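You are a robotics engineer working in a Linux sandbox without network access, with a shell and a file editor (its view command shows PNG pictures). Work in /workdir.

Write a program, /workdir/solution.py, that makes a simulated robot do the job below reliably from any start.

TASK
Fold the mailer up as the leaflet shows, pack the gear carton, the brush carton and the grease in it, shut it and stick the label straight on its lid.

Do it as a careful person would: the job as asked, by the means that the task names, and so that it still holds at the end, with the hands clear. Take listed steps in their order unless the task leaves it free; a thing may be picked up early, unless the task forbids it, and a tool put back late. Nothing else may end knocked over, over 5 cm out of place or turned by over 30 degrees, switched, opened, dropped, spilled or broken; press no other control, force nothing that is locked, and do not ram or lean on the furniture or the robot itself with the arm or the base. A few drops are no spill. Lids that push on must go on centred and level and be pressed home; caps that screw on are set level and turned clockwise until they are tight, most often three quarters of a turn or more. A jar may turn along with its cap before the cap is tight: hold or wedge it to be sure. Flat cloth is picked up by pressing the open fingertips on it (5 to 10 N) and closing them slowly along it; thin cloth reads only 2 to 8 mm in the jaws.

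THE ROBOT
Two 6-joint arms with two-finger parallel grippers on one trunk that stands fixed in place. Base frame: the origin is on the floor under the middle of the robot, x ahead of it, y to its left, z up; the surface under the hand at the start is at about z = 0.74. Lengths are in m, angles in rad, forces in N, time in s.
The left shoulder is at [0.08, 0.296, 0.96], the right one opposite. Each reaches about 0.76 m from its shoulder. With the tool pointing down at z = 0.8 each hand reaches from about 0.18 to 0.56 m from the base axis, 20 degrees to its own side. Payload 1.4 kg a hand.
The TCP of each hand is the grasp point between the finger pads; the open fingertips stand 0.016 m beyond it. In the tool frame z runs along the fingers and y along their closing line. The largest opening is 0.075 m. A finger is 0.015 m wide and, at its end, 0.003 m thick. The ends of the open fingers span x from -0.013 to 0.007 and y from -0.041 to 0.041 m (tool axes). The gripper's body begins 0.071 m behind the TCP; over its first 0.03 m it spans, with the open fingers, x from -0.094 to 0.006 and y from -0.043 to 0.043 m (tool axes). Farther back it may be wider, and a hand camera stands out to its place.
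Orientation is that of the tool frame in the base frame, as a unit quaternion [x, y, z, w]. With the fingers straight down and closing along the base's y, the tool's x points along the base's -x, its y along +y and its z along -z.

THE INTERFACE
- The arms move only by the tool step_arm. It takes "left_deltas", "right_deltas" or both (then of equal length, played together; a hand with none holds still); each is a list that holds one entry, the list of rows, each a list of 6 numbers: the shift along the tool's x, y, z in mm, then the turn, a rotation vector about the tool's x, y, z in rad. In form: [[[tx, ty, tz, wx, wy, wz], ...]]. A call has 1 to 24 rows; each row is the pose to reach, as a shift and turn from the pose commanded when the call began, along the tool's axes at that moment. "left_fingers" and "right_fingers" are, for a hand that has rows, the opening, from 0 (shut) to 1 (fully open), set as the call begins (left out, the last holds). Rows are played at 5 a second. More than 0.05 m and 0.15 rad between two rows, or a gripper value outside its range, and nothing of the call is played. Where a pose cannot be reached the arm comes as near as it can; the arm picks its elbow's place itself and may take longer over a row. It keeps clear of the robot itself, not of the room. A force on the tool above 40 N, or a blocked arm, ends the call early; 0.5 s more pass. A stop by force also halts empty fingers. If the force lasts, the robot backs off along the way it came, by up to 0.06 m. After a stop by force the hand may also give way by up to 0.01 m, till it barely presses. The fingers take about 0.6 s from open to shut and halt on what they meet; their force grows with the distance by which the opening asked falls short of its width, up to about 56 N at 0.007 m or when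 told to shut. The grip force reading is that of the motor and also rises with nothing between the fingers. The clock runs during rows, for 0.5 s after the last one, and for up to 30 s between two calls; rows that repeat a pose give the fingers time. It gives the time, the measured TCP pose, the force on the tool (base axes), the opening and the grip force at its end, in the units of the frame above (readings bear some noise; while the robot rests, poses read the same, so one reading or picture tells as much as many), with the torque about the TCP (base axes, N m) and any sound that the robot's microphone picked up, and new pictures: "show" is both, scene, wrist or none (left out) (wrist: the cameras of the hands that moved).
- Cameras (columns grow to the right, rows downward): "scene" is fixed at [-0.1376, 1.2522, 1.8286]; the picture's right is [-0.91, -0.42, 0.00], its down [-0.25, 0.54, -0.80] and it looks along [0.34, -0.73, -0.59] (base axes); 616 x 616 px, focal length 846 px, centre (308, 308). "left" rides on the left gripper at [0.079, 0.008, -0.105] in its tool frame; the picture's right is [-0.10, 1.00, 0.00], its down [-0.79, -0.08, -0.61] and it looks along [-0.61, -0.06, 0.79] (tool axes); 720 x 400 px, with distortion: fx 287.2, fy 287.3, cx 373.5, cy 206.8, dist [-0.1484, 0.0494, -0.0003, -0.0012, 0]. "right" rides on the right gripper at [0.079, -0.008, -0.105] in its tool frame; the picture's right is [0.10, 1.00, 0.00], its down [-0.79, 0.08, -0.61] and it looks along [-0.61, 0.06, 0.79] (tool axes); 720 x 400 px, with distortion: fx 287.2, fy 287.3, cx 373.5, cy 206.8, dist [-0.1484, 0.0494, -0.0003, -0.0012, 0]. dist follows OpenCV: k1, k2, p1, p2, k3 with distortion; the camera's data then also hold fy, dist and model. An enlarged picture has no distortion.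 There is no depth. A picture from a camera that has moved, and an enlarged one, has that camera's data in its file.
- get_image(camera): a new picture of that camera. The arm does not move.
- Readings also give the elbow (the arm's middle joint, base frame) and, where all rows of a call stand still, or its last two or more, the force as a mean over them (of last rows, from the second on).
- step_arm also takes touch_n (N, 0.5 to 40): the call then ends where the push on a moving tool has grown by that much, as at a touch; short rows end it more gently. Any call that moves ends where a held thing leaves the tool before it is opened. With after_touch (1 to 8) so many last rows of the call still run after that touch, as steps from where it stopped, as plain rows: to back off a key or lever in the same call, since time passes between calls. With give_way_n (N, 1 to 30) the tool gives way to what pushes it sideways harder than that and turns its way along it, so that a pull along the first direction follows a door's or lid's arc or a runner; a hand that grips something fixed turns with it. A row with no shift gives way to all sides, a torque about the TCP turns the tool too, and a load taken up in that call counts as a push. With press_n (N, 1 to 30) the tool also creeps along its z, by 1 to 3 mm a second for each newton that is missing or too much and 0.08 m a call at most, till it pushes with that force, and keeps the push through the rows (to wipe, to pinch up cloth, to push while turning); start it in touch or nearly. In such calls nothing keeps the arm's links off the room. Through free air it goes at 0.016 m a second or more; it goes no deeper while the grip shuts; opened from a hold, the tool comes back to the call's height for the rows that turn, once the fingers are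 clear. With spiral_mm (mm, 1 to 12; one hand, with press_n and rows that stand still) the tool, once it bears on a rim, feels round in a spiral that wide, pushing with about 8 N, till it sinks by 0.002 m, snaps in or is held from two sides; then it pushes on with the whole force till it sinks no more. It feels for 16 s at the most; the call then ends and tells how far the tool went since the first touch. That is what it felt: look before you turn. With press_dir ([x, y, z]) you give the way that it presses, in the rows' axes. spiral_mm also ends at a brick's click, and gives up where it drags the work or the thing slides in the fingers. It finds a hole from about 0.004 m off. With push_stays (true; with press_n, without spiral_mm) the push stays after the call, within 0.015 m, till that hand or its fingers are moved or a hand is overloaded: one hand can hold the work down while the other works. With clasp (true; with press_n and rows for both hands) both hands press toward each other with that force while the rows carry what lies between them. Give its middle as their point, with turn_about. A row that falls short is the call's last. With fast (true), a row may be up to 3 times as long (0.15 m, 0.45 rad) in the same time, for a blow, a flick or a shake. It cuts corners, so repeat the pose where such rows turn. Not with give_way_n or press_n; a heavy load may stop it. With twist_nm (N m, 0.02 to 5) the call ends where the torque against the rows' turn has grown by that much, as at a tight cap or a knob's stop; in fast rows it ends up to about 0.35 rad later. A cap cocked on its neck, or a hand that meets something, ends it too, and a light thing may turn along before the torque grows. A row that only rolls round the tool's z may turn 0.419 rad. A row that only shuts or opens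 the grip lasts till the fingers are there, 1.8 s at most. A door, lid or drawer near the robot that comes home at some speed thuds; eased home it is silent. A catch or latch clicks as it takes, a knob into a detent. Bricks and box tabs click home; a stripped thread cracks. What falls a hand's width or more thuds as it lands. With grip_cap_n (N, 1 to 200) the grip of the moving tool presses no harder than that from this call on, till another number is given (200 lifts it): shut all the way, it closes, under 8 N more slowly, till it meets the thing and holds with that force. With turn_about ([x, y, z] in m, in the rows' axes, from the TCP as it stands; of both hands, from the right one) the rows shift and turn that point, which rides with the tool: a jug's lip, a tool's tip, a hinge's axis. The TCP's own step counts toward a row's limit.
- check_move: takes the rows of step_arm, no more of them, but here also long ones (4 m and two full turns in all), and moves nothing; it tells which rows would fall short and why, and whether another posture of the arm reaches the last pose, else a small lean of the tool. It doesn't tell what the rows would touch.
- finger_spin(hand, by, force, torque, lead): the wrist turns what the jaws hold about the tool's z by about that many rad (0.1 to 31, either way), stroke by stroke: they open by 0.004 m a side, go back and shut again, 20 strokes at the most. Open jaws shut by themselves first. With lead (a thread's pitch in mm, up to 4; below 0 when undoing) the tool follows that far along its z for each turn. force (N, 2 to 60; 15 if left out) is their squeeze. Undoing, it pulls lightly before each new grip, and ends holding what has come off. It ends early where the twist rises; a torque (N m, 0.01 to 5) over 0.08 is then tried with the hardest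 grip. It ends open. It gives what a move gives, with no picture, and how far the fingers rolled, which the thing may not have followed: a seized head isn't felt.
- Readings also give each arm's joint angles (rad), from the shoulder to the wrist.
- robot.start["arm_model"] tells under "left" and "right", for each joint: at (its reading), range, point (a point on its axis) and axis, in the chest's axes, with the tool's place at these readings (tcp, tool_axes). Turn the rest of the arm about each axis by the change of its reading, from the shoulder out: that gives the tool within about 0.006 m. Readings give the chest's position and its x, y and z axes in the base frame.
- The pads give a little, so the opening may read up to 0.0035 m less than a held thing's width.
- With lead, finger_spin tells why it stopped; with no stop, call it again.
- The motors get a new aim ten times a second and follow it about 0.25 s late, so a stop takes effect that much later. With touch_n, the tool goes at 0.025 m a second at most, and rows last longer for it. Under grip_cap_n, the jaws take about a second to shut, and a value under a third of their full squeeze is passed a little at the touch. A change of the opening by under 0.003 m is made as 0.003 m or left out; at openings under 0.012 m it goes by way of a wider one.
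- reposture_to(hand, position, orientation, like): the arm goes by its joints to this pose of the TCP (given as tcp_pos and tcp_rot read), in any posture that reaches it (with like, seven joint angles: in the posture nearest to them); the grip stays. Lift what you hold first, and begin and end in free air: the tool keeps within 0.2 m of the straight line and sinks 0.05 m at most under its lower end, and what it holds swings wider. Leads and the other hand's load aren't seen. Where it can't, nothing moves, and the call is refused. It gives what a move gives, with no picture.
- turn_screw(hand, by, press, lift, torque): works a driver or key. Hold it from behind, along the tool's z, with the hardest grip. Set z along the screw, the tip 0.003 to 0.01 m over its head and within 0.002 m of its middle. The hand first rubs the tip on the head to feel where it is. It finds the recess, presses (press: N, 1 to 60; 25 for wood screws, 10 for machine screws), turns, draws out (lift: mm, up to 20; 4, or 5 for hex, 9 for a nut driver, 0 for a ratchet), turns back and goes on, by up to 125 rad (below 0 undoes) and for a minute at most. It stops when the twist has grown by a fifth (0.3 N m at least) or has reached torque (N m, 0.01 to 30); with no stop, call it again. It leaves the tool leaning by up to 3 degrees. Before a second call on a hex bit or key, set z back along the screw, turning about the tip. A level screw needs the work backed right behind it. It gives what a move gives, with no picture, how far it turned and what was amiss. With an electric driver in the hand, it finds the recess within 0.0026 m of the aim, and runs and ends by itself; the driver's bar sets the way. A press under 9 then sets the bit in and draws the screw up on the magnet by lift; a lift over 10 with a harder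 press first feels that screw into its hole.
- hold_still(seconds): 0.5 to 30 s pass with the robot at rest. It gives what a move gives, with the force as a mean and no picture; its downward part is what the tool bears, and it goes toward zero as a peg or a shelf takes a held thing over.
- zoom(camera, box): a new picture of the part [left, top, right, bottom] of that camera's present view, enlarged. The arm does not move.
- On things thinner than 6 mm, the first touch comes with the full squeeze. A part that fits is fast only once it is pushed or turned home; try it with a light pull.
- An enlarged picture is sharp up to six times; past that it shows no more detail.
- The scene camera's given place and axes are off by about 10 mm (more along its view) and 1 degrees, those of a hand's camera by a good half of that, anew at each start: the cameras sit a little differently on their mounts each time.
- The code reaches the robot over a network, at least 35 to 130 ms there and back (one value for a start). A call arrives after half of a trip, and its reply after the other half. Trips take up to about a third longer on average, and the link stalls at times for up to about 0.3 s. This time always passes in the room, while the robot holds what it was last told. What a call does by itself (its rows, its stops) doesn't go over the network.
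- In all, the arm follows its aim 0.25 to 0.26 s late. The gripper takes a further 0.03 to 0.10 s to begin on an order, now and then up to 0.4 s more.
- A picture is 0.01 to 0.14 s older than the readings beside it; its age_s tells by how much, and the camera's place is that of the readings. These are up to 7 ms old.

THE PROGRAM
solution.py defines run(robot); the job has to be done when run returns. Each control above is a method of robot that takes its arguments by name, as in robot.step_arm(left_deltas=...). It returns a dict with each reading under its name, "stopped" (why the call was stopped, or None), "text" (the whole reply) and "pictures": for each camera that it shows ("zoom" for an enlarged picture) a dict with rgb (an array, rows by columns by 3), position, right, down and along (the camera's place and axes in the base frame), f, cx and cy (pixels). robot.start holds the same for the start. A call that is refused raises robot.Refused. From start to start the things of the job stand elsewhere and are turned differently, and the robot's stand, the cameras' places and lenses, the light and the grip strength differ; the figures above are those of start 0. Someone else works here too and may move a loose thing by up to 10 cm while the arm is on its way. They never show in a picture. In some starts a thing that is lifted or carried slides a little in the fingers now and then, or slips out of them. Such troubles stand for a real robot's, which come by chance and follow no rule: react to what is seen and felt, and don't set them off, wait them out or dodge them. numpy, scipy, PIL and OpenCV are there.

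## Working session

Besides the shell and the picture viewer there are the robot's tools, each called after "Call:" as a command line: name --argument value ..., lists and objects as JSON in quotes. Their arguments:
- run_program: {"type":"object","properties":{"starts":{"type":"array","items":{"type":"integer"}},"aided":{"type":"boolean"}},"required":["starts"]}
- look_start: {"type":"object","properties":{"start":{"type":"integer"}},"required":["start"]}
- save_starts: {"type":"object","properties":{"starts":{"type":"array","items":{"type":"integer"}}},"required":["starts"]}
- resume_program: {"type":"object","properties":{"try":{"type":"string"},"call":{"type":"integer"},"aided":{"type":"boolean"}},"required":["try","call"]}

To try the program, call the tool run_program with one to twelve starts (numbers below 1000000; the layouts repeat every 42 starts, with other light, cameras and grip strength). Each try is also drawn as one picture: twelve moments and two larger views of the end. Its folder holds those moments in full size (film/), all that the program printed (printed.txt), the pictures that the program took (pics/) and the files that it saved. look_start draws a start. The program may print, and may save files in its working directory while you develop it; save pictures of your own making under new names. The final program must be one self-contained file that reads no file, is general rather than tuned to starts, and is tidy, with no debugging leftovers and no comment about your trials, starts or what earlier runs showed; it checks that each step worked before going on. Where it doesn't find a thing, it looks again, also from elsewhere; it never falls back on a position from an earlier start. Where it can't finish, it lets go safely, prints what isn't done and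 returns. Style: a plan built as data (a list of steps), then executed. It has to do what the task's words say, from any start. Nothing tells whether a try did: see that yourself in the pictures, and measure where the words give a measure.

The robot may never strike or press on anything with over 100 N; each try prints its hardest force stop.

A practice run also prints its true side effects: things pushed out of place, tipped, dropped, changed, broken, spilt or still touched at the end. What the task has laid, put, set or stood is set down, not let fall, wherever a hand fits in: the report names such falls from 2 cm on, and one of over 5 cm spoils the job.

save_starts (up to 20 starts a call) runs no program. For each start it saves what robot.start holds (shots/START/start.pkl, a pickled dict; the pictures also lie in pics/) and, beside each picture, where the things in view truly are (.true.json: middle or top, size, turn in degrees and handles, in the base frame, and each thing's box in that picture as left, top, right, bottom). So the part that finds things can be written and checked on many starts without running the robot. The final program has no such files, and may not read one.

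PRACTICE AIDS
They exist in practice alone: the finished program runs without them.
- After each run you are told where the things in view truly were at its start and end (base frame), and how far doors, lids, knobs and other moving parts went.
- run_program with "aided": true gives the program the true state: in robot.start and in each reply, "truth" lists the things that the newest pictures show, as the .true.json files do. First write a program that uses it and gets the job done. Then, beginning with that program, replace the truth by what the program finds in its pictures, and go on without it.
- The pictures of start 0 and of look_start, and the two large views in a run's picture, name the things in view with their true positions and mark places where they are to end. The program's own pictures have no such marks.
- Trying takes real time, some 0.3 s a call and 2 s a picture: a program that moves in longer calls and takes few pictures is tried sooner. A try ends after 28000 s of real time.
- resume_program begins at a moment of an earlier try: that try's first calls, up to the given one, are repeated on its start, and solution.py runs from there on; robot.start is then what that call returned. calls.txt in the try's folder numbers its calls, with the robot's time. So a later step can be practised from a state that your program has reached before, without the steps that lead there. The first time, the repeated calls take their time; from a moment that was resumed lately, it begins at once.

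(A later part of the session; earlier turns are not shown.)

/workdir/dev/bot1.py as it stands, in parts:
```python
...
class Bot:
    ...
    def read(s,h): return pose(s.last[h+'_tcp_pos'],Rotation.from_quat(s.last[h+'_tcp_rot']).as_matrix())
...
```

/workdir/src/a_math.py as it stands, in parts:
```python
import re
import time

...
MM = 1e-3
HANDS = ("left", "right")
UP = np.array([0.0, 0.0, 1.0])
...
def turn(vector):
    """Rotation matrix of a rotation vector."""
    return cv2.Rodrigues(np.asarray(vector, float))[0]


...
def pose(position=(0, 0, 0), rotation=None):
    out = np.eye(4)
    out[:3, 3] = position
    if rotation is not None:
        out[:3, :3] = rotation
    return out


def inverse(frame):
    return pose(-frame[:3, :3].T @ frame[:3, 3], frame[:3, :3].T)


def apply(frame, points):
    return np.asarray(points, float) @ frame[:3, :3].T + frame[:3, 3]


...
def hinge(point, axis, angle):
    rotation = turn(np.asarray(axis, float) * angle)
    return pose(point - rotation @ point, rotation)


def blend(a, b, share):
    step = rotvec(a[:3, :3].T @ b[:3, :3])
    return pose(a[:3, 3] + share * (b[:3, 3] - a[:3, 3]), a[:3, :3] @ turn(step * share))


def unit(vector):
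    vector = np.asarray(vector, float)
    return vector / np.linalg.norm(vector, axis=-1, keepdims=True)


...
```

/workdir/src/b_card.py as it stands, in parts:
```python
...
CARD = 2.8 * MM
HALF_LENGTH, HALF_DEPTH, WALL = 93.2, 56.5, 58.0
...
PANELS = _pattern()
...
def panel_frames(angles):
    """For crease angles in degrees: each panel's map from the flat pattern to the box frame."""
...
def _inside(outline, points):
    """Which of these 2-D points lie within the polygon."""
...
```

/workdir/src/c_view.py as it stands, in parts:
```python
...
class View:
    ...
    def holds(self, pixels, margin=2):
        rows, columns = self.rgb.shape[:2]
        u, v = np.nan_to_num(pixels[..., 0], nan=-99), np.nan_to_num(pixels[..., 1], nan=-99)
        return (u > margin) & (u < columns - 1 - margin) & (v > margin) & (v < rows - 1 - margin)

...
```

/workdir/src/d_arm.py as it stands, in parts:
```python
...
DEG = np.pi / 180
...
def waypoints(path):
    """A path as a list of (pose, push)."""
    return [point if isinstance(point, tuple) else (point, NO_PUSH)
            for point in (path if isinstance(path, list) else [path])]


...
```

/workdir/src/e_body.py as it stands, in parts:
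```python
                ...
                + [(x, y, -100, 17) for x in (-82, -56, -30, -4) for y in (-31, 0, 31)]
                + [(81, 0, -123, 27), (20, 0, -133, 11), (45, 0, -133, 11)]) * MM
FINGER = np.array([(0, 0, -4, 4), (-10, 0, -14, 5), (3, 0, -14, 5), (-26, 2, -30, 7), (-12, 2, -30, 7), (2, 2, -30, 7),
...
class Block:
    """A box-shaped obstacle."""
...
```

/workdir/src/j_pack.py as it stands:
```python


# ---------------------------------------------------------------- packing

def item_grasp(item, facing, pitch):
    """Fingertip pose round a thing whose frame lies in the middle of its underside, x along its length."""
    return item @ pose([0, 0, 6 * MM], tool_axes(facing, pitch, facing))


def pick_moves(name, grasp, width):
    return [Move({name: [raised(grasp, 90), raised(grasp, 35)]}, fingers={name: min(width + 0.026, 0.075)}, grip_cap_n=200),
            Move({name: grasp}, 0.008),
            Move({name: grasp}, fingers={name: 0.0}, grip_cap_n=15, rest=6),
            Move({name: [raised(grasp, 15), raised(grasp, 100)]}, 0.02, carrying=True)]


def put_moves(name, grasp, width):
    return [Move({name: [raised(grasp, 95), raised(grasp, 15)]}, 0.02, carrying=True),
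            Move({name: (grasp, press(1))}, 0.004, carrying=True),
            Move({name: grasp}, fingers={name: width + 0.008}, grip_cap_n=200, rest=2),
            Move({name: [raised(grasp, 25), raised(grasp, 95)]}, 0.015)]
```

```bash
cd /workdir; mkdir -p old && cp -r src old/src_v1 && cp -r dev old/dev_v1 && git init -q . 2>/dev/null; 
python3 - <<'E'
import re
p='src/e_body.py'; s=open(p).read()
s=s.replace("[(81, 0, -123, 27), (20, 0, -133, 11), (45, 0, -133, 11)]","[(82, 0, -122, 22), (20, 0, -133, 10), (45, 0, -133, 10)]")
s=s[:s.index("TRUNK = ")]+'''TRUNK = [Block(np.eye(4), (-0.1, -0.43, 0.795), (0.17, 0.43, 0.853)),
         Block(np.eye(4), (0.0, 0.245, 0.85), (0.125, 0.355, 1.02)),
         Block(np.eye(4), (0.0, -0.355, 0.85), (0.125, -0.245, 1.02))]
COLUMN = Block(np.eye(4), (-0.1, -0.07, 0.0), (0.1, 0.07, 0.8))
'''
open(p,'w').write(s)
E
rm src/f_hand.py src/g_fold.py src/h_walls.py src/i_sides.py src/j_pack.py src/k_lid.py src/l_label.py; mv src/e_calib.py old/e_calib.py
cat > src/f_hand.py <<'E'


# ---------------------------------------------------------------- moves at the box
# One hand works and the other holds. Moves are written for the box's right side, in mm in the box frame with
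# z above the bench; a Cast gives them to the real hands and mirrors them for the left side.

WORKER, HOLDER = "worker", "holder"
CORNER = (6, 0)
MIRROR = np.diag([-1.0, 1, 1, 1])


class Move:
    """Paths of the hands, with the pace and the options to play them by; card and lean tell how the mailer
    is folded and tilted at their end."""

    def __init__(self, paths, pace=0.03, fingers=None, card=None, lean=None, dwell=0.0, exact=False, firm=False, **options):
        self.paths = {name: waypoints(path) for name, path in paths.items()}
        self.pace, self.fingers, self.card, self.lean = pace, fingers or {}, card or {}, lean
        self.dwell, self.exact, self.firm, self.options = dwell, exact, firm, options


class Cast(namedtuple("Cast", "worker side")):
    """The hand that works, and whether the moves are played as written (1) or mirrored (-1)."""

    def hand(self, role):
        return self.worker if role == WORKER else HANDS[1 - HANDS.index(self.worker)]

    def angles(self, angles):
        swap = {"left": "right", "right": "left"} if self.side < 0 else {}
        return {" ".join(swap.get(word, word) for word in name.split()): angle for name, angle in angles.items()}

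    def tip(self, tip):
        return tip if self.side > 0 else MIRROR @ tip @ np.diag([1.0, -1, 1, 1])

    def moves(self, moves):
        cast = [copy(move) for move in moves]
        for move in cast:
            move.paths = {self.hand(role): [(self.tip(tip), push * [self.side, 1, 1]) for tip, push in path]
                          for role, path in move.paths.items()}
            move.fingers = {self.hand(role): width for role, width in move.fingers.items()}
            move.card = self.angles(move.card)
        return cast


CASTS = [Cast(hand, side) for hand in HANDS for side in (1, -1)]


def _shut_fingers():
    """Points on the shut fingers in the fingertip frame."""
    sections = np.array([(0, -5, 6, 2.5), (30, -36, 8, 6), (48, -52, 8, 14), (66, -95, 8, 24), (87, -95, 8, 24)])
    points = []
    for up in np.r_[0:30:1.5, 30:88:4]:
        x0, x1, thick = (np.interp(up, sections[:, 0], sections[:, k]) for k in (1, 2, 3))
        points += [(x, y, -up) for x in np.linspace(x0, x1, 4) for y in (0, thick, -thick)]
    return np.array(points) * MM


SHUT_FINGERS = _shut_fingers()


def hand_axes(facing, pitch=0.0, roll=0.0):
    """Tool axes in the box frame. Facing 0 looks to the back, 90 to the left; pitch leans the fingertips
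    the way the hand faces, roll to the left of that."""
    upright = turn(UP * (90 + facing) * DEG) @ np.diag([-1.0, 1.0, -1.0])
    return upright @ turn([-roll * DEG, 0, 0]) @ turn([0, -pitch * DEG, 0])


def hand_at(x, y, z, axes, point=(0, 0)):
    """Fingertip pose in the box frame that puts this point of the fingertips at the place."""
    return pose(np.array([x, y, z]) * MM - UP * CARD / 2, hand_axes(*axes)) @ pose([-point[0] * MM, -point[1] * MM, 0])


def behind(frame, panel, spot, edge, axes):
    """Fingertip pose at which the shut fingers touch a panel's outer face. The tips aim at a spot of the flat
    pattern, or nearer to the edge beyond it where the edge would else meet the fingers high up."""
    for x, y in np.linspace(spot, edge, 30):
        tip = pose(apply(frame, [x * MM, y * MM, 0]), hand_axes(*axes))
        points = apply(inverse(frame) @ tip, SHUT_FINGERS)
        depth = np.where(_inside(PANELS[panel][3], points[:, :2] / MM), points[:, 2], -1.0)
        if SHUT_FINGERS[depth.argmax(), 2] > -23 * MM:
            break
    tip[:3, 3] -= frame[:3, 2] * (depth.max() + CARD / 2)
    return tip


def shifted(tip, x, y, z):
    return pose(np.array([x, y, z]) * MM) @ tip


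def raised(tip, rise):
    return shifted(tip, 0, 0, rise)


def press(newtons):
    return np.array([0.0, 0.0, -newtons])


def slack(path):
    return [tip for tip, _ in path]


def spring_back(peak):
    """The angle that a crease keeps after being folded to this one."""
    return 0.6 * (peak - 8)


def tilted(y, angle):
    """The box tilted about a line on the bench that runs across it."""
    return hinge(np.array([0, y * MM, -CARD / 2]), [1, 0, 0], angle * DEG)


def arc(angles, crease, contact, first, last, force=0.0, grip=0.0):
    """Path that folds a crease from one angle to another by pushing on a panel.
    While the panel is low, a push toward the crease keeps its edge from sliding down the finger."""
    panel, spot, edge, stances = contact
    path = []
    for angle in np.linspace(first, last, int(np.ceil(abs(last - first) / 8)) + 1):
        frame = panel_frames({**angles, crease: angle})[panel]
        axes = [np.interp(angle, list(stances), values) for values in zip(*stances.values())]
        inward = np.cross(frame[:3, :3] @ np.r_[PANELS[crease][2], 0], frame[:3, 2])
        push = force * frame[:3, 2] + grip * max(np.cos(angle * DEG), 0) * inward
        path.append((behind(frame, panel, spot, edge, axes), push))
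    return path


# ---------------------------------------------------------------- ways to hold the mailer

class Bridge:
    """A pinch on the floor's card between two slots, with the fingertips' corners in the slots."""
    width, span = 0.034, (0.031, 0.037)

    def __init__(self, x):
        self.tip = hand_at(x + 0.8, 0, 0.5, (-90, 32, 0), CORNER)

    def take(self, angles):
        down = raised(self.tip, 1.5)
        return [Move({HOLDER: [raised(down, 70), raised(down, 8)]}, fingers={HOLDER: 0.055}, grip_cap_n=200),
                Move({HOLDER: raised(down, 4)}, 0.004, exact=True),
                Move({HOLDER: [down, (down, press(6))]}, 0.005),
                Move({HOLDER: (down, press(6))}, fingers={HOLDER: 0.0}, grip_cap_n=35, rest=8),
                Move({HOLDER: self.tip})]

    def leave(self, angles):
        return [Move({HOLDER: self.tip}, fingers={HOLDER: 0.05}, grip_cap_n=200, rest=2),
                Move({HOLDER: [raised(self.tip, 10), raised(self.tip, 70)]}, 0.02)]


class Pin:
    """Both fingertips press the card on the bench; the press builds up in stages."""
    span = None

    def __init__(self, tip, width):
        self.tip, self.width = tip, width

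    def take(self, angles):
        return [Move({HOLDER: [raised(self.tip, 80), raised(self.tip, 8)]}, fingers={HOLDER: self.width}, grip_cap_n=200),
                Move({HOLDER: self.tip}, 0.006, rest=0)] \
            + [Move({HOLDER: (self.tip, press(force))}, 0.006, firm=True) for force in (5, 10, 15)]

    def leave(self, angles):
        return [Move({HOLDER: [self.tip, raised(self.tip, 8)]}, 0.006), Move({HOLDER: raised(self.tip, 80)})]


class WallPinch:
    """A pinch on the front wall, which stands the box firmly on the bench."""
    width, span = 0.002, (0.0005, 0.006)
    tip = hand_at(-52, -HALF_DEPTH, 37, (-90, 30, 0))

    def take(self, angles):
        over = shifted(self.tip, 0, -50 * np.cos(angles["front"] * DEG), 0)
        return [Move({HOLDER: [raised(over, 80), raised(over, 30)]}, fingers={HOLDER: 0.032}, grip_cap_n=200),
                Move({HOLDER: over}, 0.01),
                Move({HOLDER: [blend(over, self.tip, 0.5), self.tip]}, 0.002, {HOLDER: 0.0}, {"front": 90}, rest=4),
                Move({HOLDER: (self.tip, press(8))}, 0.005)]

    def leave(self, angles):
        return [Move({HOLDER: self.tip}), Move({HOLDER: self.tip}, fingers={HOLDER: 0.028}, rest=2),
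                Move({HOLDER: [raised(self.tip, 30), raised(self.tip, 80)]}, 0.02)]


class TuckPinch:
    """A pinch on the tuck flap of the upright lid."""
    width, span = 0.002, (0.0005, 0.006)
    tip = hand_at(-35, HALF_DEPTH, 190, (-90, 35, 0))

    def bent(self, bend):
        return self.riding({"back": 90, "lid": -bend / 8, "tuck": bend})

    def riding(self, angles):
        return panel_frames(angles)["tuck"] @ inverse(panel_frames({"back": 90})["tuck"]) @ self.tip

    def take(self, angles):
        over = pose(self.riding(angles)[:3, 3], self.tip[:3, :3])
        return [Move({HOLDER: [shifted(over, -50, 0, 35), shifted(over, -25, 0, 15)]}, fingers={HOLDER: 0.05}, grip_cap_n=200),
                Move({HOLDER: over}, 0.012),
                Move({HOLDER: [blend(over, self.tip, 0.5), self.tip]}, 0.004, {HOLDER: 0.0}, {"lid": 0, "tuck": 0}, rest=4),
                Move({HOLDER: (self.tip, press(4))}, 0.005)]

    def leave(self, angles):
        tip = self.bent(angles["tuck"] if angles["tuck"] > 15 else 0)
        return [Move({HOLDER: tip}, 0.012), Move({HOLDER: tip}, fingers={HOLDER: 0.03}, rest=2),
                Move({HOLDER: [tip @ pose([0, 0, -0.06]), shifted(tip, -90, -40, 30)]}, 0.02)]


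class Backstop:
    """A finger behind the back wall, so that the box can be pushed from the front."""
    width, span = 0.042, None
    tip = hand_at(0, HALF_DEPTH + 7, 30, (-90, 30, 0), (0, -21))

    def take(self, angles):
        way = [shifted(self.tip, -150, 15, 90), shifted(self.tip, -40, 15, 30), shifted(self.tip, 0, 8, 0)]
        return [Move({HOLDER: way}, 0.02, {HOLDER: self.width}, grip_cap_n=200), Move({HOLDER: self.tip}, 0.004)]

    def leave(self, angles):
        return [Move({HOLDER: [shifted(self.tip, 0, 12, 10), shifted(self.tip, -150, 15, 90)]}, 0.02)]

    def bracing(self, path):
        """The worker's path, with the holder pushing back from behind the box."""
        path = waypoints(path)
        return {WORKER: path, HOLDER: [(self.tip, np.array([0, -push[1], 0])) for _, push in path]}


BRIDGES = [Bridge(86), Bridge(-86)]
FLOOR_PIN = Pin(hand_at(-30, 29, 3, (-90, 35, 0), CORNER), 0.044)
FLAP_PIN = Pin(hand_at(-190, 0, 3, (0, 15, 0), CORNER), 0.036)
WALL_PINCH, TUCK_PINCH, BACKSTOP = WallPinch(), TuckPinch(), Backstop()
E
cat > src/g_moves.py <<'E'


# ---------------------------------------------------------------- folding the walls

def loosen_moves(angles, hold):
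    """Tip the blank up on its back crease, then on its front crease: both then stand a little off the bench."""
    moves = []
    for crease, y, top in (("back", HALF_DEPTH, -62), ("front", -HALF_DEPTH, 58)):
        def tipped(angle, pressing=1):
            return raised(tilted(y, angle) @ hold.tip, 1), press(pressing * min(2, abs(angle) / 8))

        for first, last in zip(np.array([0, 1, 2]) * top / 3, np.array([1, 2, 3]) * top / 3):
            moves.append(Move({HOLDER: [tipped(angle) for angle in np.linspace(first, last, 4)[1:]]}, 0.012,
                              card={crease: abs(last)}, lean=tilted(y, last), dwell=2 * (abs(last) > 50)))
        moves.append(Move({HOLDER: [tipped(angle, 0) for angle in np.linspace(top, 0, 8)[1:]]}, 0.015,
                          card={crease: 28}, lean=np.eye(4)))
    return moves


def front_moves(angles, peak=148):
    """The finger's flank pushes the wall's edge until the wall is steep, then the fingertips press it down."""
    contact = ("front", (45, -104), (45, -113), {30: (90, 30, -22), 100: (90, 30, -5)})
    path = arc(angles, "front", contact, angles["front"], peak, 2.6, 3.0)
    first = shifted(path[0][0], 0, -8, -2)
    back = slack(arc(angles, "front", contact, peak - 6, spring_back(peak) - 15))
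    return [Move({WORKER: [raised(first, 70), raised(first, 8), first]}, fingers={WORKER: 0.0}),
            Move({WORKER: [path[0][0]] + path[:2]}, 0.005), Move({WORKER: path[2:4]}, 0.006),
            Move({WORKER: path[4:8]}, 0.006, card={"front": 85}),
            Move({WORKER: path[8:]}, 0.007, card={"front": peak}, exact=True, dwell=3),
            Move({WORKER: back + [raised(back[-1], 50)]}, 0.015, card={"front": spring_back(peak)})]


def back_moves(angles, peak=150):
    """The finger lifts the tuck flap from its side, slides down the lid and presses the wall."""
    now, stances = angles["back"], {27: (0, 10, 55), 90: (30, 10, 30), 150: (50, 0, 20)}
    tuck = ("tuck", (55, 242), (77, 242), stances)
    wall = ("back", (50, 102), (50, 102), stances)
    first = arc(angles, "back", tuck, now - 7, now - 7)[0][0]
    away = shifted(first, 45, 0, 10)
    rise = arc({**angles, "lid": 6}, "back", tuck, now, 92, 0.8)
    over = [arc({**angles, "lid": 3}, "back", ("lid", (50, y), (82, 222), stances), angle, angle, force)[0]
            for y, angle, force in ((185, 112, 1.0), (170, 124, 1.1), (145, 130, 1.4), (120, 133, 2.0))]
    over += arc(angles, "back", wall, 135, 135, 3.0) + arc(angles, "back", wall, peak, peak, 14)
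    back = slack(arc(angles, "back", wall, peak - 6, 125))
    back += slack(arc(angles, "back", ("lid", (50, 185), (82, 222), stances), 112, spring_back(peak) - 15))
    return [Move({WORKER: [raised(away, 60), away, first]}, fingers={WORKER: 0.0}),
            Move({WORKER: rise}, 0.018, card={"back": 92}), Move({WORKER: over[:-1]}, 0.014, card={"back": 140}),
            Move({WORKER: over[-1]}, 0.014, card={"back": peak}, dwell=3),
            Move({WORKER: back}, 0.02, card={"back": spring_back(peak)}, rest=0),
            Move({WORKER: shifted(back[-1], 60, 0, 20)}, 0.02)]


def ear_moves(angles, end, peak=161):
    """Push an ear round from its outer face, far enough for it to spring back to square."""
    ear, sign = f"right {end} ear", 1 if end == "back" else -1
    stances = {0: (0, 30, 40), 70: (0, 32, 30), 120: (0, 45, 30)} if end == "back" else {0: (100, 45, 0)}
    contact = (ear, (133, 78 * sign), (133, 92 * sign), stances)
    path = arc(angles, ear, contact, angles[ear], peak, 1.0)
    back = slack(arc(angles, ear, contact, peak - 8, spring_back(peak) - 25))
    first = shifted(path[0][0], 0, 9 * sign, 0)
    if end == "back":
        way_in = [shifted(first, 60, -25, 70), shifted(first, 45, 0, 25), shifted(first, 25, 0, 3)]
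    else:
        way_in = [raised(first, 70)]
    return [Move({WORKER: way_in + [first]}, 0.02, fingers={WORKER: 0.0}),
            Move({WORKER: path}, 0.008, card={ear: peak}, exact=True, dwell=2),
            Move({WORKER: back + [shifted(back[-1], 20, -15 * sign, 55)]}, 0.012, card={ear: spring_back(peak)})]


def square_back_moves(angles, peak=93):
    """Folding the ears leaves the back wall leaning; a push on the lid's wing stands it up again."""
    contact = ("right wing", (115, 178), (130, 178), {0: (10, 25, 48)})
    path = arc({**angles, "lid": 6, "right wing": 6}, "back", contact, angles["back"], peak, 0.8)
    first = slack(arc(angles, "back", contact, angles["back"] - 8, angles["back"] - 8))[0]
    last = slack(arc(angles, "back", contact, 76, 76))[0]
    return [Move({WORKER: [shifted(first, 60, -50, 30), shifted(first, 45, 0, 15), first]}, fingers={WORKER: 0.0}),
            Move({WORKER: path}, 0.014, card={"back": peak}, exact=True),
            Move({WORKER: [last, shifted(last, 50, 0, 15)]}, 0.012, card={"back": 87})]


SIDE_CONTACT = ("right inner", (190, -10), (212, -10), {15: (0, 25, 40), 50: (0, 30, 42), 90: (0, 38, 22)})


def raise_side_moves(angles):
    """The holder tips the box back so that a finger gets under the side flap's end and swings it upright."""
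    grip, give = WALL_PINCH.tip, 0 if angles["left inner"] > 45 else 12
    tipped = [tilted(HALF_DEPTH, -24 * share) @ hinge(np.array([0, -HALF_DEPTH * MM, 0]), [1, 0, 0], give * share * DEG) @ grip
              for share in (0, 0.5, 1)]
    path = arc(angles, "right outer", SIDE_CONTACT, 14, 97, 0.9, 0.4)
    back = slack(arc(angles, "right outer", SIDE_CONTACT, 85, 35))
    under = hand_at(198, -26, 7, (0, 25, 42))
    away = shifted(under, 36, 0, 0)
    return [Move({WORKER: [raised(away, 100), raised(away, 50)]}, fingers={WORKER: 0.0}),
            Move({HOLDER: tipped}, 0.006, lean=tilted(HALF_DEPTH, -24)),
            Move({WORKER: [away, under]}, 0.01),
            Move({HOLDER: [tipped[2], tipped[1], raised(grip, 2)], WORKER: [under, raised(under, 5), path[0]]}, 0.005,
                 card={"right outer": 14}, lean=np.eye(4)),
            Move({HOLDER: (grip, press(8))}),
            Move({WORKER: path}, 0.014, card={"right outer": 97}, dwell=2),
            Move({WORKER: back + [shifted(back[-1], 15, 0, 60)]}, 0.025, card={"right outer": 50})]


def astride(width):
    return hand_at(96.5 - width / 2, -6, 20, (0, 38, 0), (3, 0))


def roll_side_moves(angles):
    """One finger rolls the inner wall over and down, the other comes down behind the outer wall; then they shut."""
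    wide = 52

    def rolled(roll):
        top = min(0.7 * roll, 88)
        return {"right outer": 91, "right top": top, "right inner": roll - top}

    def rolling(roll, width=wide, reach=191):
        frame = panel_frames(rolled(roll))["right inner"]
        x, _, z = apply(frame, np.array([reach, 0, -1.4]) * MM) / MM + [0, 0, 1.4]
        pad = x + np.interp(roll, (60, 110), (2.5, 0))
        tip = hand_at(pad, -6, z, (0, 38, np.interp(roll, (0, 70), (22, 0))), (3, width / 2))
        return tip, np.interp(roll, (0, 40), (1, 2.2)) * frame[:3, 2] if roll < 125 else press(2.5)

    flat = {**angles, "right top": 0, "right inner": 0}
    rise = [(tip @ pose([0, -wide / 2 * MM, 0]), push)
            for tip, push in arc(flat, "right outer", SIDE_CONTACT, angles["right outer"] - 7, 91, 0.8)]
    first = rise[0][0]
    return [Move({WORKER: [shifted(first, 45, 0, 45), shifted(first, 25, 0, 15), first]},
                 fingers={WORKER: wide * MM}, grip_cap_n=200),
            Move({WORKER: rise}, 0.014, card=rolled(0)),
            Move({WORKER: [rolling(roll) for roll in range(10, 51, 10)]}, 0.007, card=rolled(50)),
            Move({WORKER: [rolling(roll) for roll in range(60, 101, 10)]}, 0.007, card=rolled(100)),
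            Move({WORKER: rolling(120, 48, 195)}, 0.005, {WORKER: 0.048}),
            Move({WORKER: rolling(138, 42, 200)}, 0.005, {WORKER: 0.042}),
            Move({WORKER: rolling(152, 36, 206)}, 0.005, {WORKER: 0.036}),
            Move({WORKER: (astride(27), press(1))}, 0.003, {WORKER: 0.027}),
            Move({WORKER: (astride(19), press(1))}, 0.003, {WORKER: 0.019}, {"right outer": 90, "right top": 82, "right inner": 98})]


def seat_moves():
    """Squeeze the rolled wall, bear down on it and ease the grip: the tabs pass over their slots and drop in."""
    grip = astride(12)
    return [Move({WORKER: astride(14)}, 0.003, {WORKER: 0.014}),
            Move({WORKER: (grip, press(2))}, fingers={WORKER: 0.0}, grip_cap_n=20, rest=4),
            Move({WORKER: (grip, press(12))}),
            Move({WORKER: (grip, press(6))}, 0.003, {WORKER: 0.012}, grip_cap_n=200, rest=3),
            Move({WORKER: grip}, dwell=1)]


def leave_side_moves():
    grip = astride(12)
    return [Move({WORKER: grip}, fingers={WORKER: 0.028}, rest=2), Move({WORKER: [raised(grip, 50), raised(grip, 95)]}, 0.02)]


# ---------------------------------------------------------------- packing

def pick_moves(grasp, width):
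    return [Move({WORKER: [raised(grasp, 70), raised(grasp, 35)]}, fingers={WORKER: min(width + 0.026, 0.075)}, grip_cap_n=200),
            Move({WORKER: grasp}, 0.008),
            Move({WORKER: grasp}, fingers={WORKER: 0.0}, grip_cap_n=15, rest=6),
            Move({WORKER: [raised(grasp, 15), raised(grasp, 40)]}, 0.015, carrying=True)]


def put_moves(grasp, width, rise):
    return [Move({WORKER: [raised(grasp, rise), raised(grasp, 15)]}, 0.02, carrying=True),
            Move({WORKER: (grasp, press(1))}, 0.004, carrying=True),
            Move({WORKER: grasp}, fingers={WORKER: width + 0.008}, grip_cap_n=200, rest=2),
            Move({WORKER: [raised(grasp, 25), raised(grasp, rise)]}, 0.015)]


# ---------------------------------------------------------------- wings, tuck flap and lid

def wing_moves(angles, peak=152):
    """Push a wing round from behind, far enough for it to spring back to about square."""
    wing = "right wing"
    contact = (wing, (121, 181), (130, 181), {0: (90, 45, 0), 90: (75, 45, -12), 150: (55, 50, -15)})
    path = arc(angles, wing, contact, angles[wing], peak, 1.8)
    back = slack(arc(angles, wing, contact, peak - 8, spring_back(peak) - 25))
    first = shifted(path[0][0], 0, 10, 0)
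    return [Move({WORKER: [shifted(first, 60, -30, 20), shifted(first, 45, 0, 10), first]}, 0.02, {WORKER: 0.0}),
            Move({WORKER: path}, 0.008, card={wing: peak}, exact=True, dwell=2),
            Move({WORKER: back + [shifted(back[-1], 50, -20, 20)]}, 0.012, card={wing: spring_back(peak)})]


def bend_tuck_moves(angles, peak=74):
    rest = spring_back(peak)
    return [Move({HOLDER: [(TUCK_PINCH.bent(bend), press(3)) for bend in np.linspace(0, peak, 9)]}, 0.012,
                 card={"tuck": peak}, dwell=2),
            Move({HOLDER: [TUCK_PINCH.bent(bend) for bend in np.linspace(peak, rest, 5)]}, 0.012, card={"tuck": rest})]


def on_tuck(angles, lid, tuck, force=0.0):
    """The worker's fingertips on the tuck flap's face; the push has a part toward the crease, to hold the lid up."""
    frame = panel_frames({**angles, "lid": lid, "tuck": tuck})["tuck"]
    tip = behind(frame, "tuck", (0, 255), (0, 275), (75, 50, -15))
    return tip, force * (frame[:3, 2] - frame[:3, 1] * max(0.0, np.cos(tuck * DEG)))


def lower_lid_moves(angles):
    """Swing the lid down far enough for it to spring back to half open."""
    now = angles["tuck"]
    first = on_tuck(angles, angles["lid"] - 4, now)[0]
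    down = [on_tuck(angles, lid, now + lid / 6, 0.3 + lid / 110) for lid in np.linspace(angles["lid"], 76, 9)]
    up = [on_tuck(angles, lid, now)[0] for lid in (66, 55, 42, 34)]
    return [Move({WORKER: [shifted(first, 110, 0, 25), shifted(first, 30, 0, 20), first]}, 0.02, {WORKER: 0.0}),
            Move({WORKER: down}, 0.014, card={"lid": 76}, dwell=1),
            Move({WORKER: up + [shifted(up[-1], 20, -45, 0)]}, 0.014, card={"lid": 41})]


def curl_tuck_moves(angles, peak=114):
    """The finger's flank pushes the tuck flap's edge toward the lid's hinge, which bends the flap under."""
    def on_edge(lid, tuck, force=0.0):
        edge = apply(panel_frames({**angles, "lid": lid, "tuck": tuck})["tuck"], [0, 0.2755, 0])
        tip = hand_at(-14, edge[1] / MM - 7, edge[2] / MM - 14, (90, 40, -6))
        return tip, force * unit(np.array([0, HALF_DEPTH, WALL]) * MM - edge)

    path = [on_edge(*stage) for stage in np.linspace((angles["lid"], angles["tuck"], 0.8), (42, peak, 2.8), 9)]
    back = [on_edge(*stage)[0] for stage in np.linspace((42, peak), (42, spring_back(peak) - 10), 4)]
    first = shifted(path[0][0], 0, -12, 0)
    return [Move({WORKER: [raised(first, 40), first]}, 0.015, {WORKER: 0.0}),
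            Move(BACKSTOP.bracing(path[:5]), 0.005), Move(BACKSTOP.bracing(path[5:]), 0.005, card={"tuck": peak}, dwell=1),
            Move(BACKSTOP.bracing(back + [shifted(back[-1], 0, -15, 0), shifted(back[-1], 0, -15, 45)]), 0.01,
                 card={"tuck": spring_back(peak)})]


def tuck_in_moves(angles):
    """A finger on the tuck flap's face leads it in behind the front wall."""
    lid, now = angles["lid"], angles["tuck"]
    first = on_tuck(angles, lid - 5, now)[0]
    curl = [on_tuck(angles, *stage) for stage in np.linspace((lid, now, 0.5), (54, 115, 3.6), 7)]
    enter = [on_tuck(angles, *stage) for stage in ((60, 115, 3.6), (66, 113, 3.6), (71, 108, 3.4))]
    last = enter[-1][0]
    return [Move({WORKER: [shifted(first, 0, -10, 20), first]}, 0.012, {WORKER: 0.0}),
            Move(BACKSTOP.bracing(curl[:4]), 0.005), Move(BACKSTOP.bracing(curl[4:]), 0.005, card={"lid": 54, "tuck": 115}),
            Move(BACKSTOP.bracing(enter[:1]), 0.005), Move(BACKSTOP.bracing(enter[1:]), 0.005, card={"lid": 67, "tuck": 104}),
            Move(BACKSTOP.bracing([last, shifted(last, 0, -18, 3)]), 0.005)]


def press_lid_moves(angles):
    contact = ("lid", (0, 208), (0, 208), {0: (60, 35, -10)})
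    path = arc({**angles, "tuck": 95}, "lid", contact, angles["lid"] - 6, 90, 2.0)
    return [Move({WORKER: [shifted(path[0][0], 0, -45, 15), raised(path[0][0], 15)]}, 0.02, {WORKER: 0.0}),
            Move({WORKER: path}, 0.005, card={"lid": 91, "tuck": 88}), Move({WORKER: (path[-1][0], press(5))}, 0.005, dwell=2),
            Move({WORKER: [path[-1][0], raised(path[-1][0], 40)]}, 0.008)]


# ---------------------------------------------------------------- the label
# Label frame: origin in the middle of the end that stands out over the feeder, y along the label, z up.

LABEL_WIDTH, LABEL_LENGTH = 0.056, 0.080
LID_TOP = pose([0, 0, 57.2 * MM], turn([2.2 * DEG, 0, 0]))
LABEL_MIDDLE = 20.7


def label_pinch(reach, rise, slope):
    """Fingertip pose in the label frame: so far in from the end and so high (mm), pointing down the slope."""
    return pose(np.array([0, reach, rise]) * MM, hand_axes(90, 0, slope - 90))


def take_label_moves(slope=40):
    pinch = label_pinch(15, 2, slope)
    away = shifted(pinch, 0, -30, 0)
    return [Move({WORKER: [raised(away, 30), away]}, fingers={WORKER: 0.024}, grip_cap_n=200),
            Move({WORKER: pinch}, 0.005),
            Move({WORKER: pinch}, fingers={WORKER: 0.0}, rest=5),
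            Move({WORKER: shifted(pinch, 0, 0, 15)}, 0.003),
            Move({WORKER: shifted(pinch, 0, 10, 40)}, 0.004),
            Move({WORKER: shifted(pinch, 0, 10, 85)}, 0.005)]


def lay_label_moves(place, free=69.0, slope=48):
    """Set the label's far end down, lower the rest about it and draw the lower finger out from under it."""
    def holding(angle, *shift):
        at = label_pinch(80 - free * np.cos(angle * DEG) + (slope - angle) / 40, free * np.sin(angle * DEG), slope - 3)
        return place @ (shifted(at @ pose([0, -0.005, 0]), *shift) if shift else at)

    touch = holding(slope + 2)
    return [Move({WORKER: [raised(touch, 30), raised(touch, 10)]}, 0.02, carrying=True),
            Move({WORKER: [holding(angle) for angle in np.linspace(slope + 2, 5, 7)]}, 0.003, carrying=True),
            Move({WORKER: holding(5, 0, 0, 0)}, fingers={WORKER: 0.01}, rest=2),
            Move({WORKER: holding(5, 0, -12, -1)}, 0.002), Move({WORKER: holding(5, 0, -30, 0)}, 0.003),
            Move({WORKER: holding(5, 0, -35, 50)}, 0.02)]


def smooth_label_moves(place):
    """Dab the label down from its far end to its near end."""
    tips = [pose(apply(place, [0, y * MM, 0])) @ hand_at(0, 0, 1.4, (0, 15, 0), CORNER) for y in (72, 56, 40, 24, 7)]
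    moves = [Move({WORKER: raised(tips[0], 40)}, fingers={WORKER: 0.028})]
    for tip in tips:
        moves += [Move({WORKER: raised(tip, 10)}, 0.02, rest=0), Move({WORKER: [tip, (tip, press(4))]}, 0.005),
                  Move({WORKER: [tip, raised(tip, 10)]}, 0.01, rest=0)]
    return moves + [Move({WORKER: raised(tips[-1], 50)})]
E
sed -i 's/^import re$/import re/; s/^import time$/from collections import namedtuple\nfrom copy import copy/' src/a_math.py; head -8 src/a_math.py
```

```text
import re
from collections import namedtuple
from copy import copy

import cv2
import numpy as np
from scipy.spatial.transform import Rotation
```

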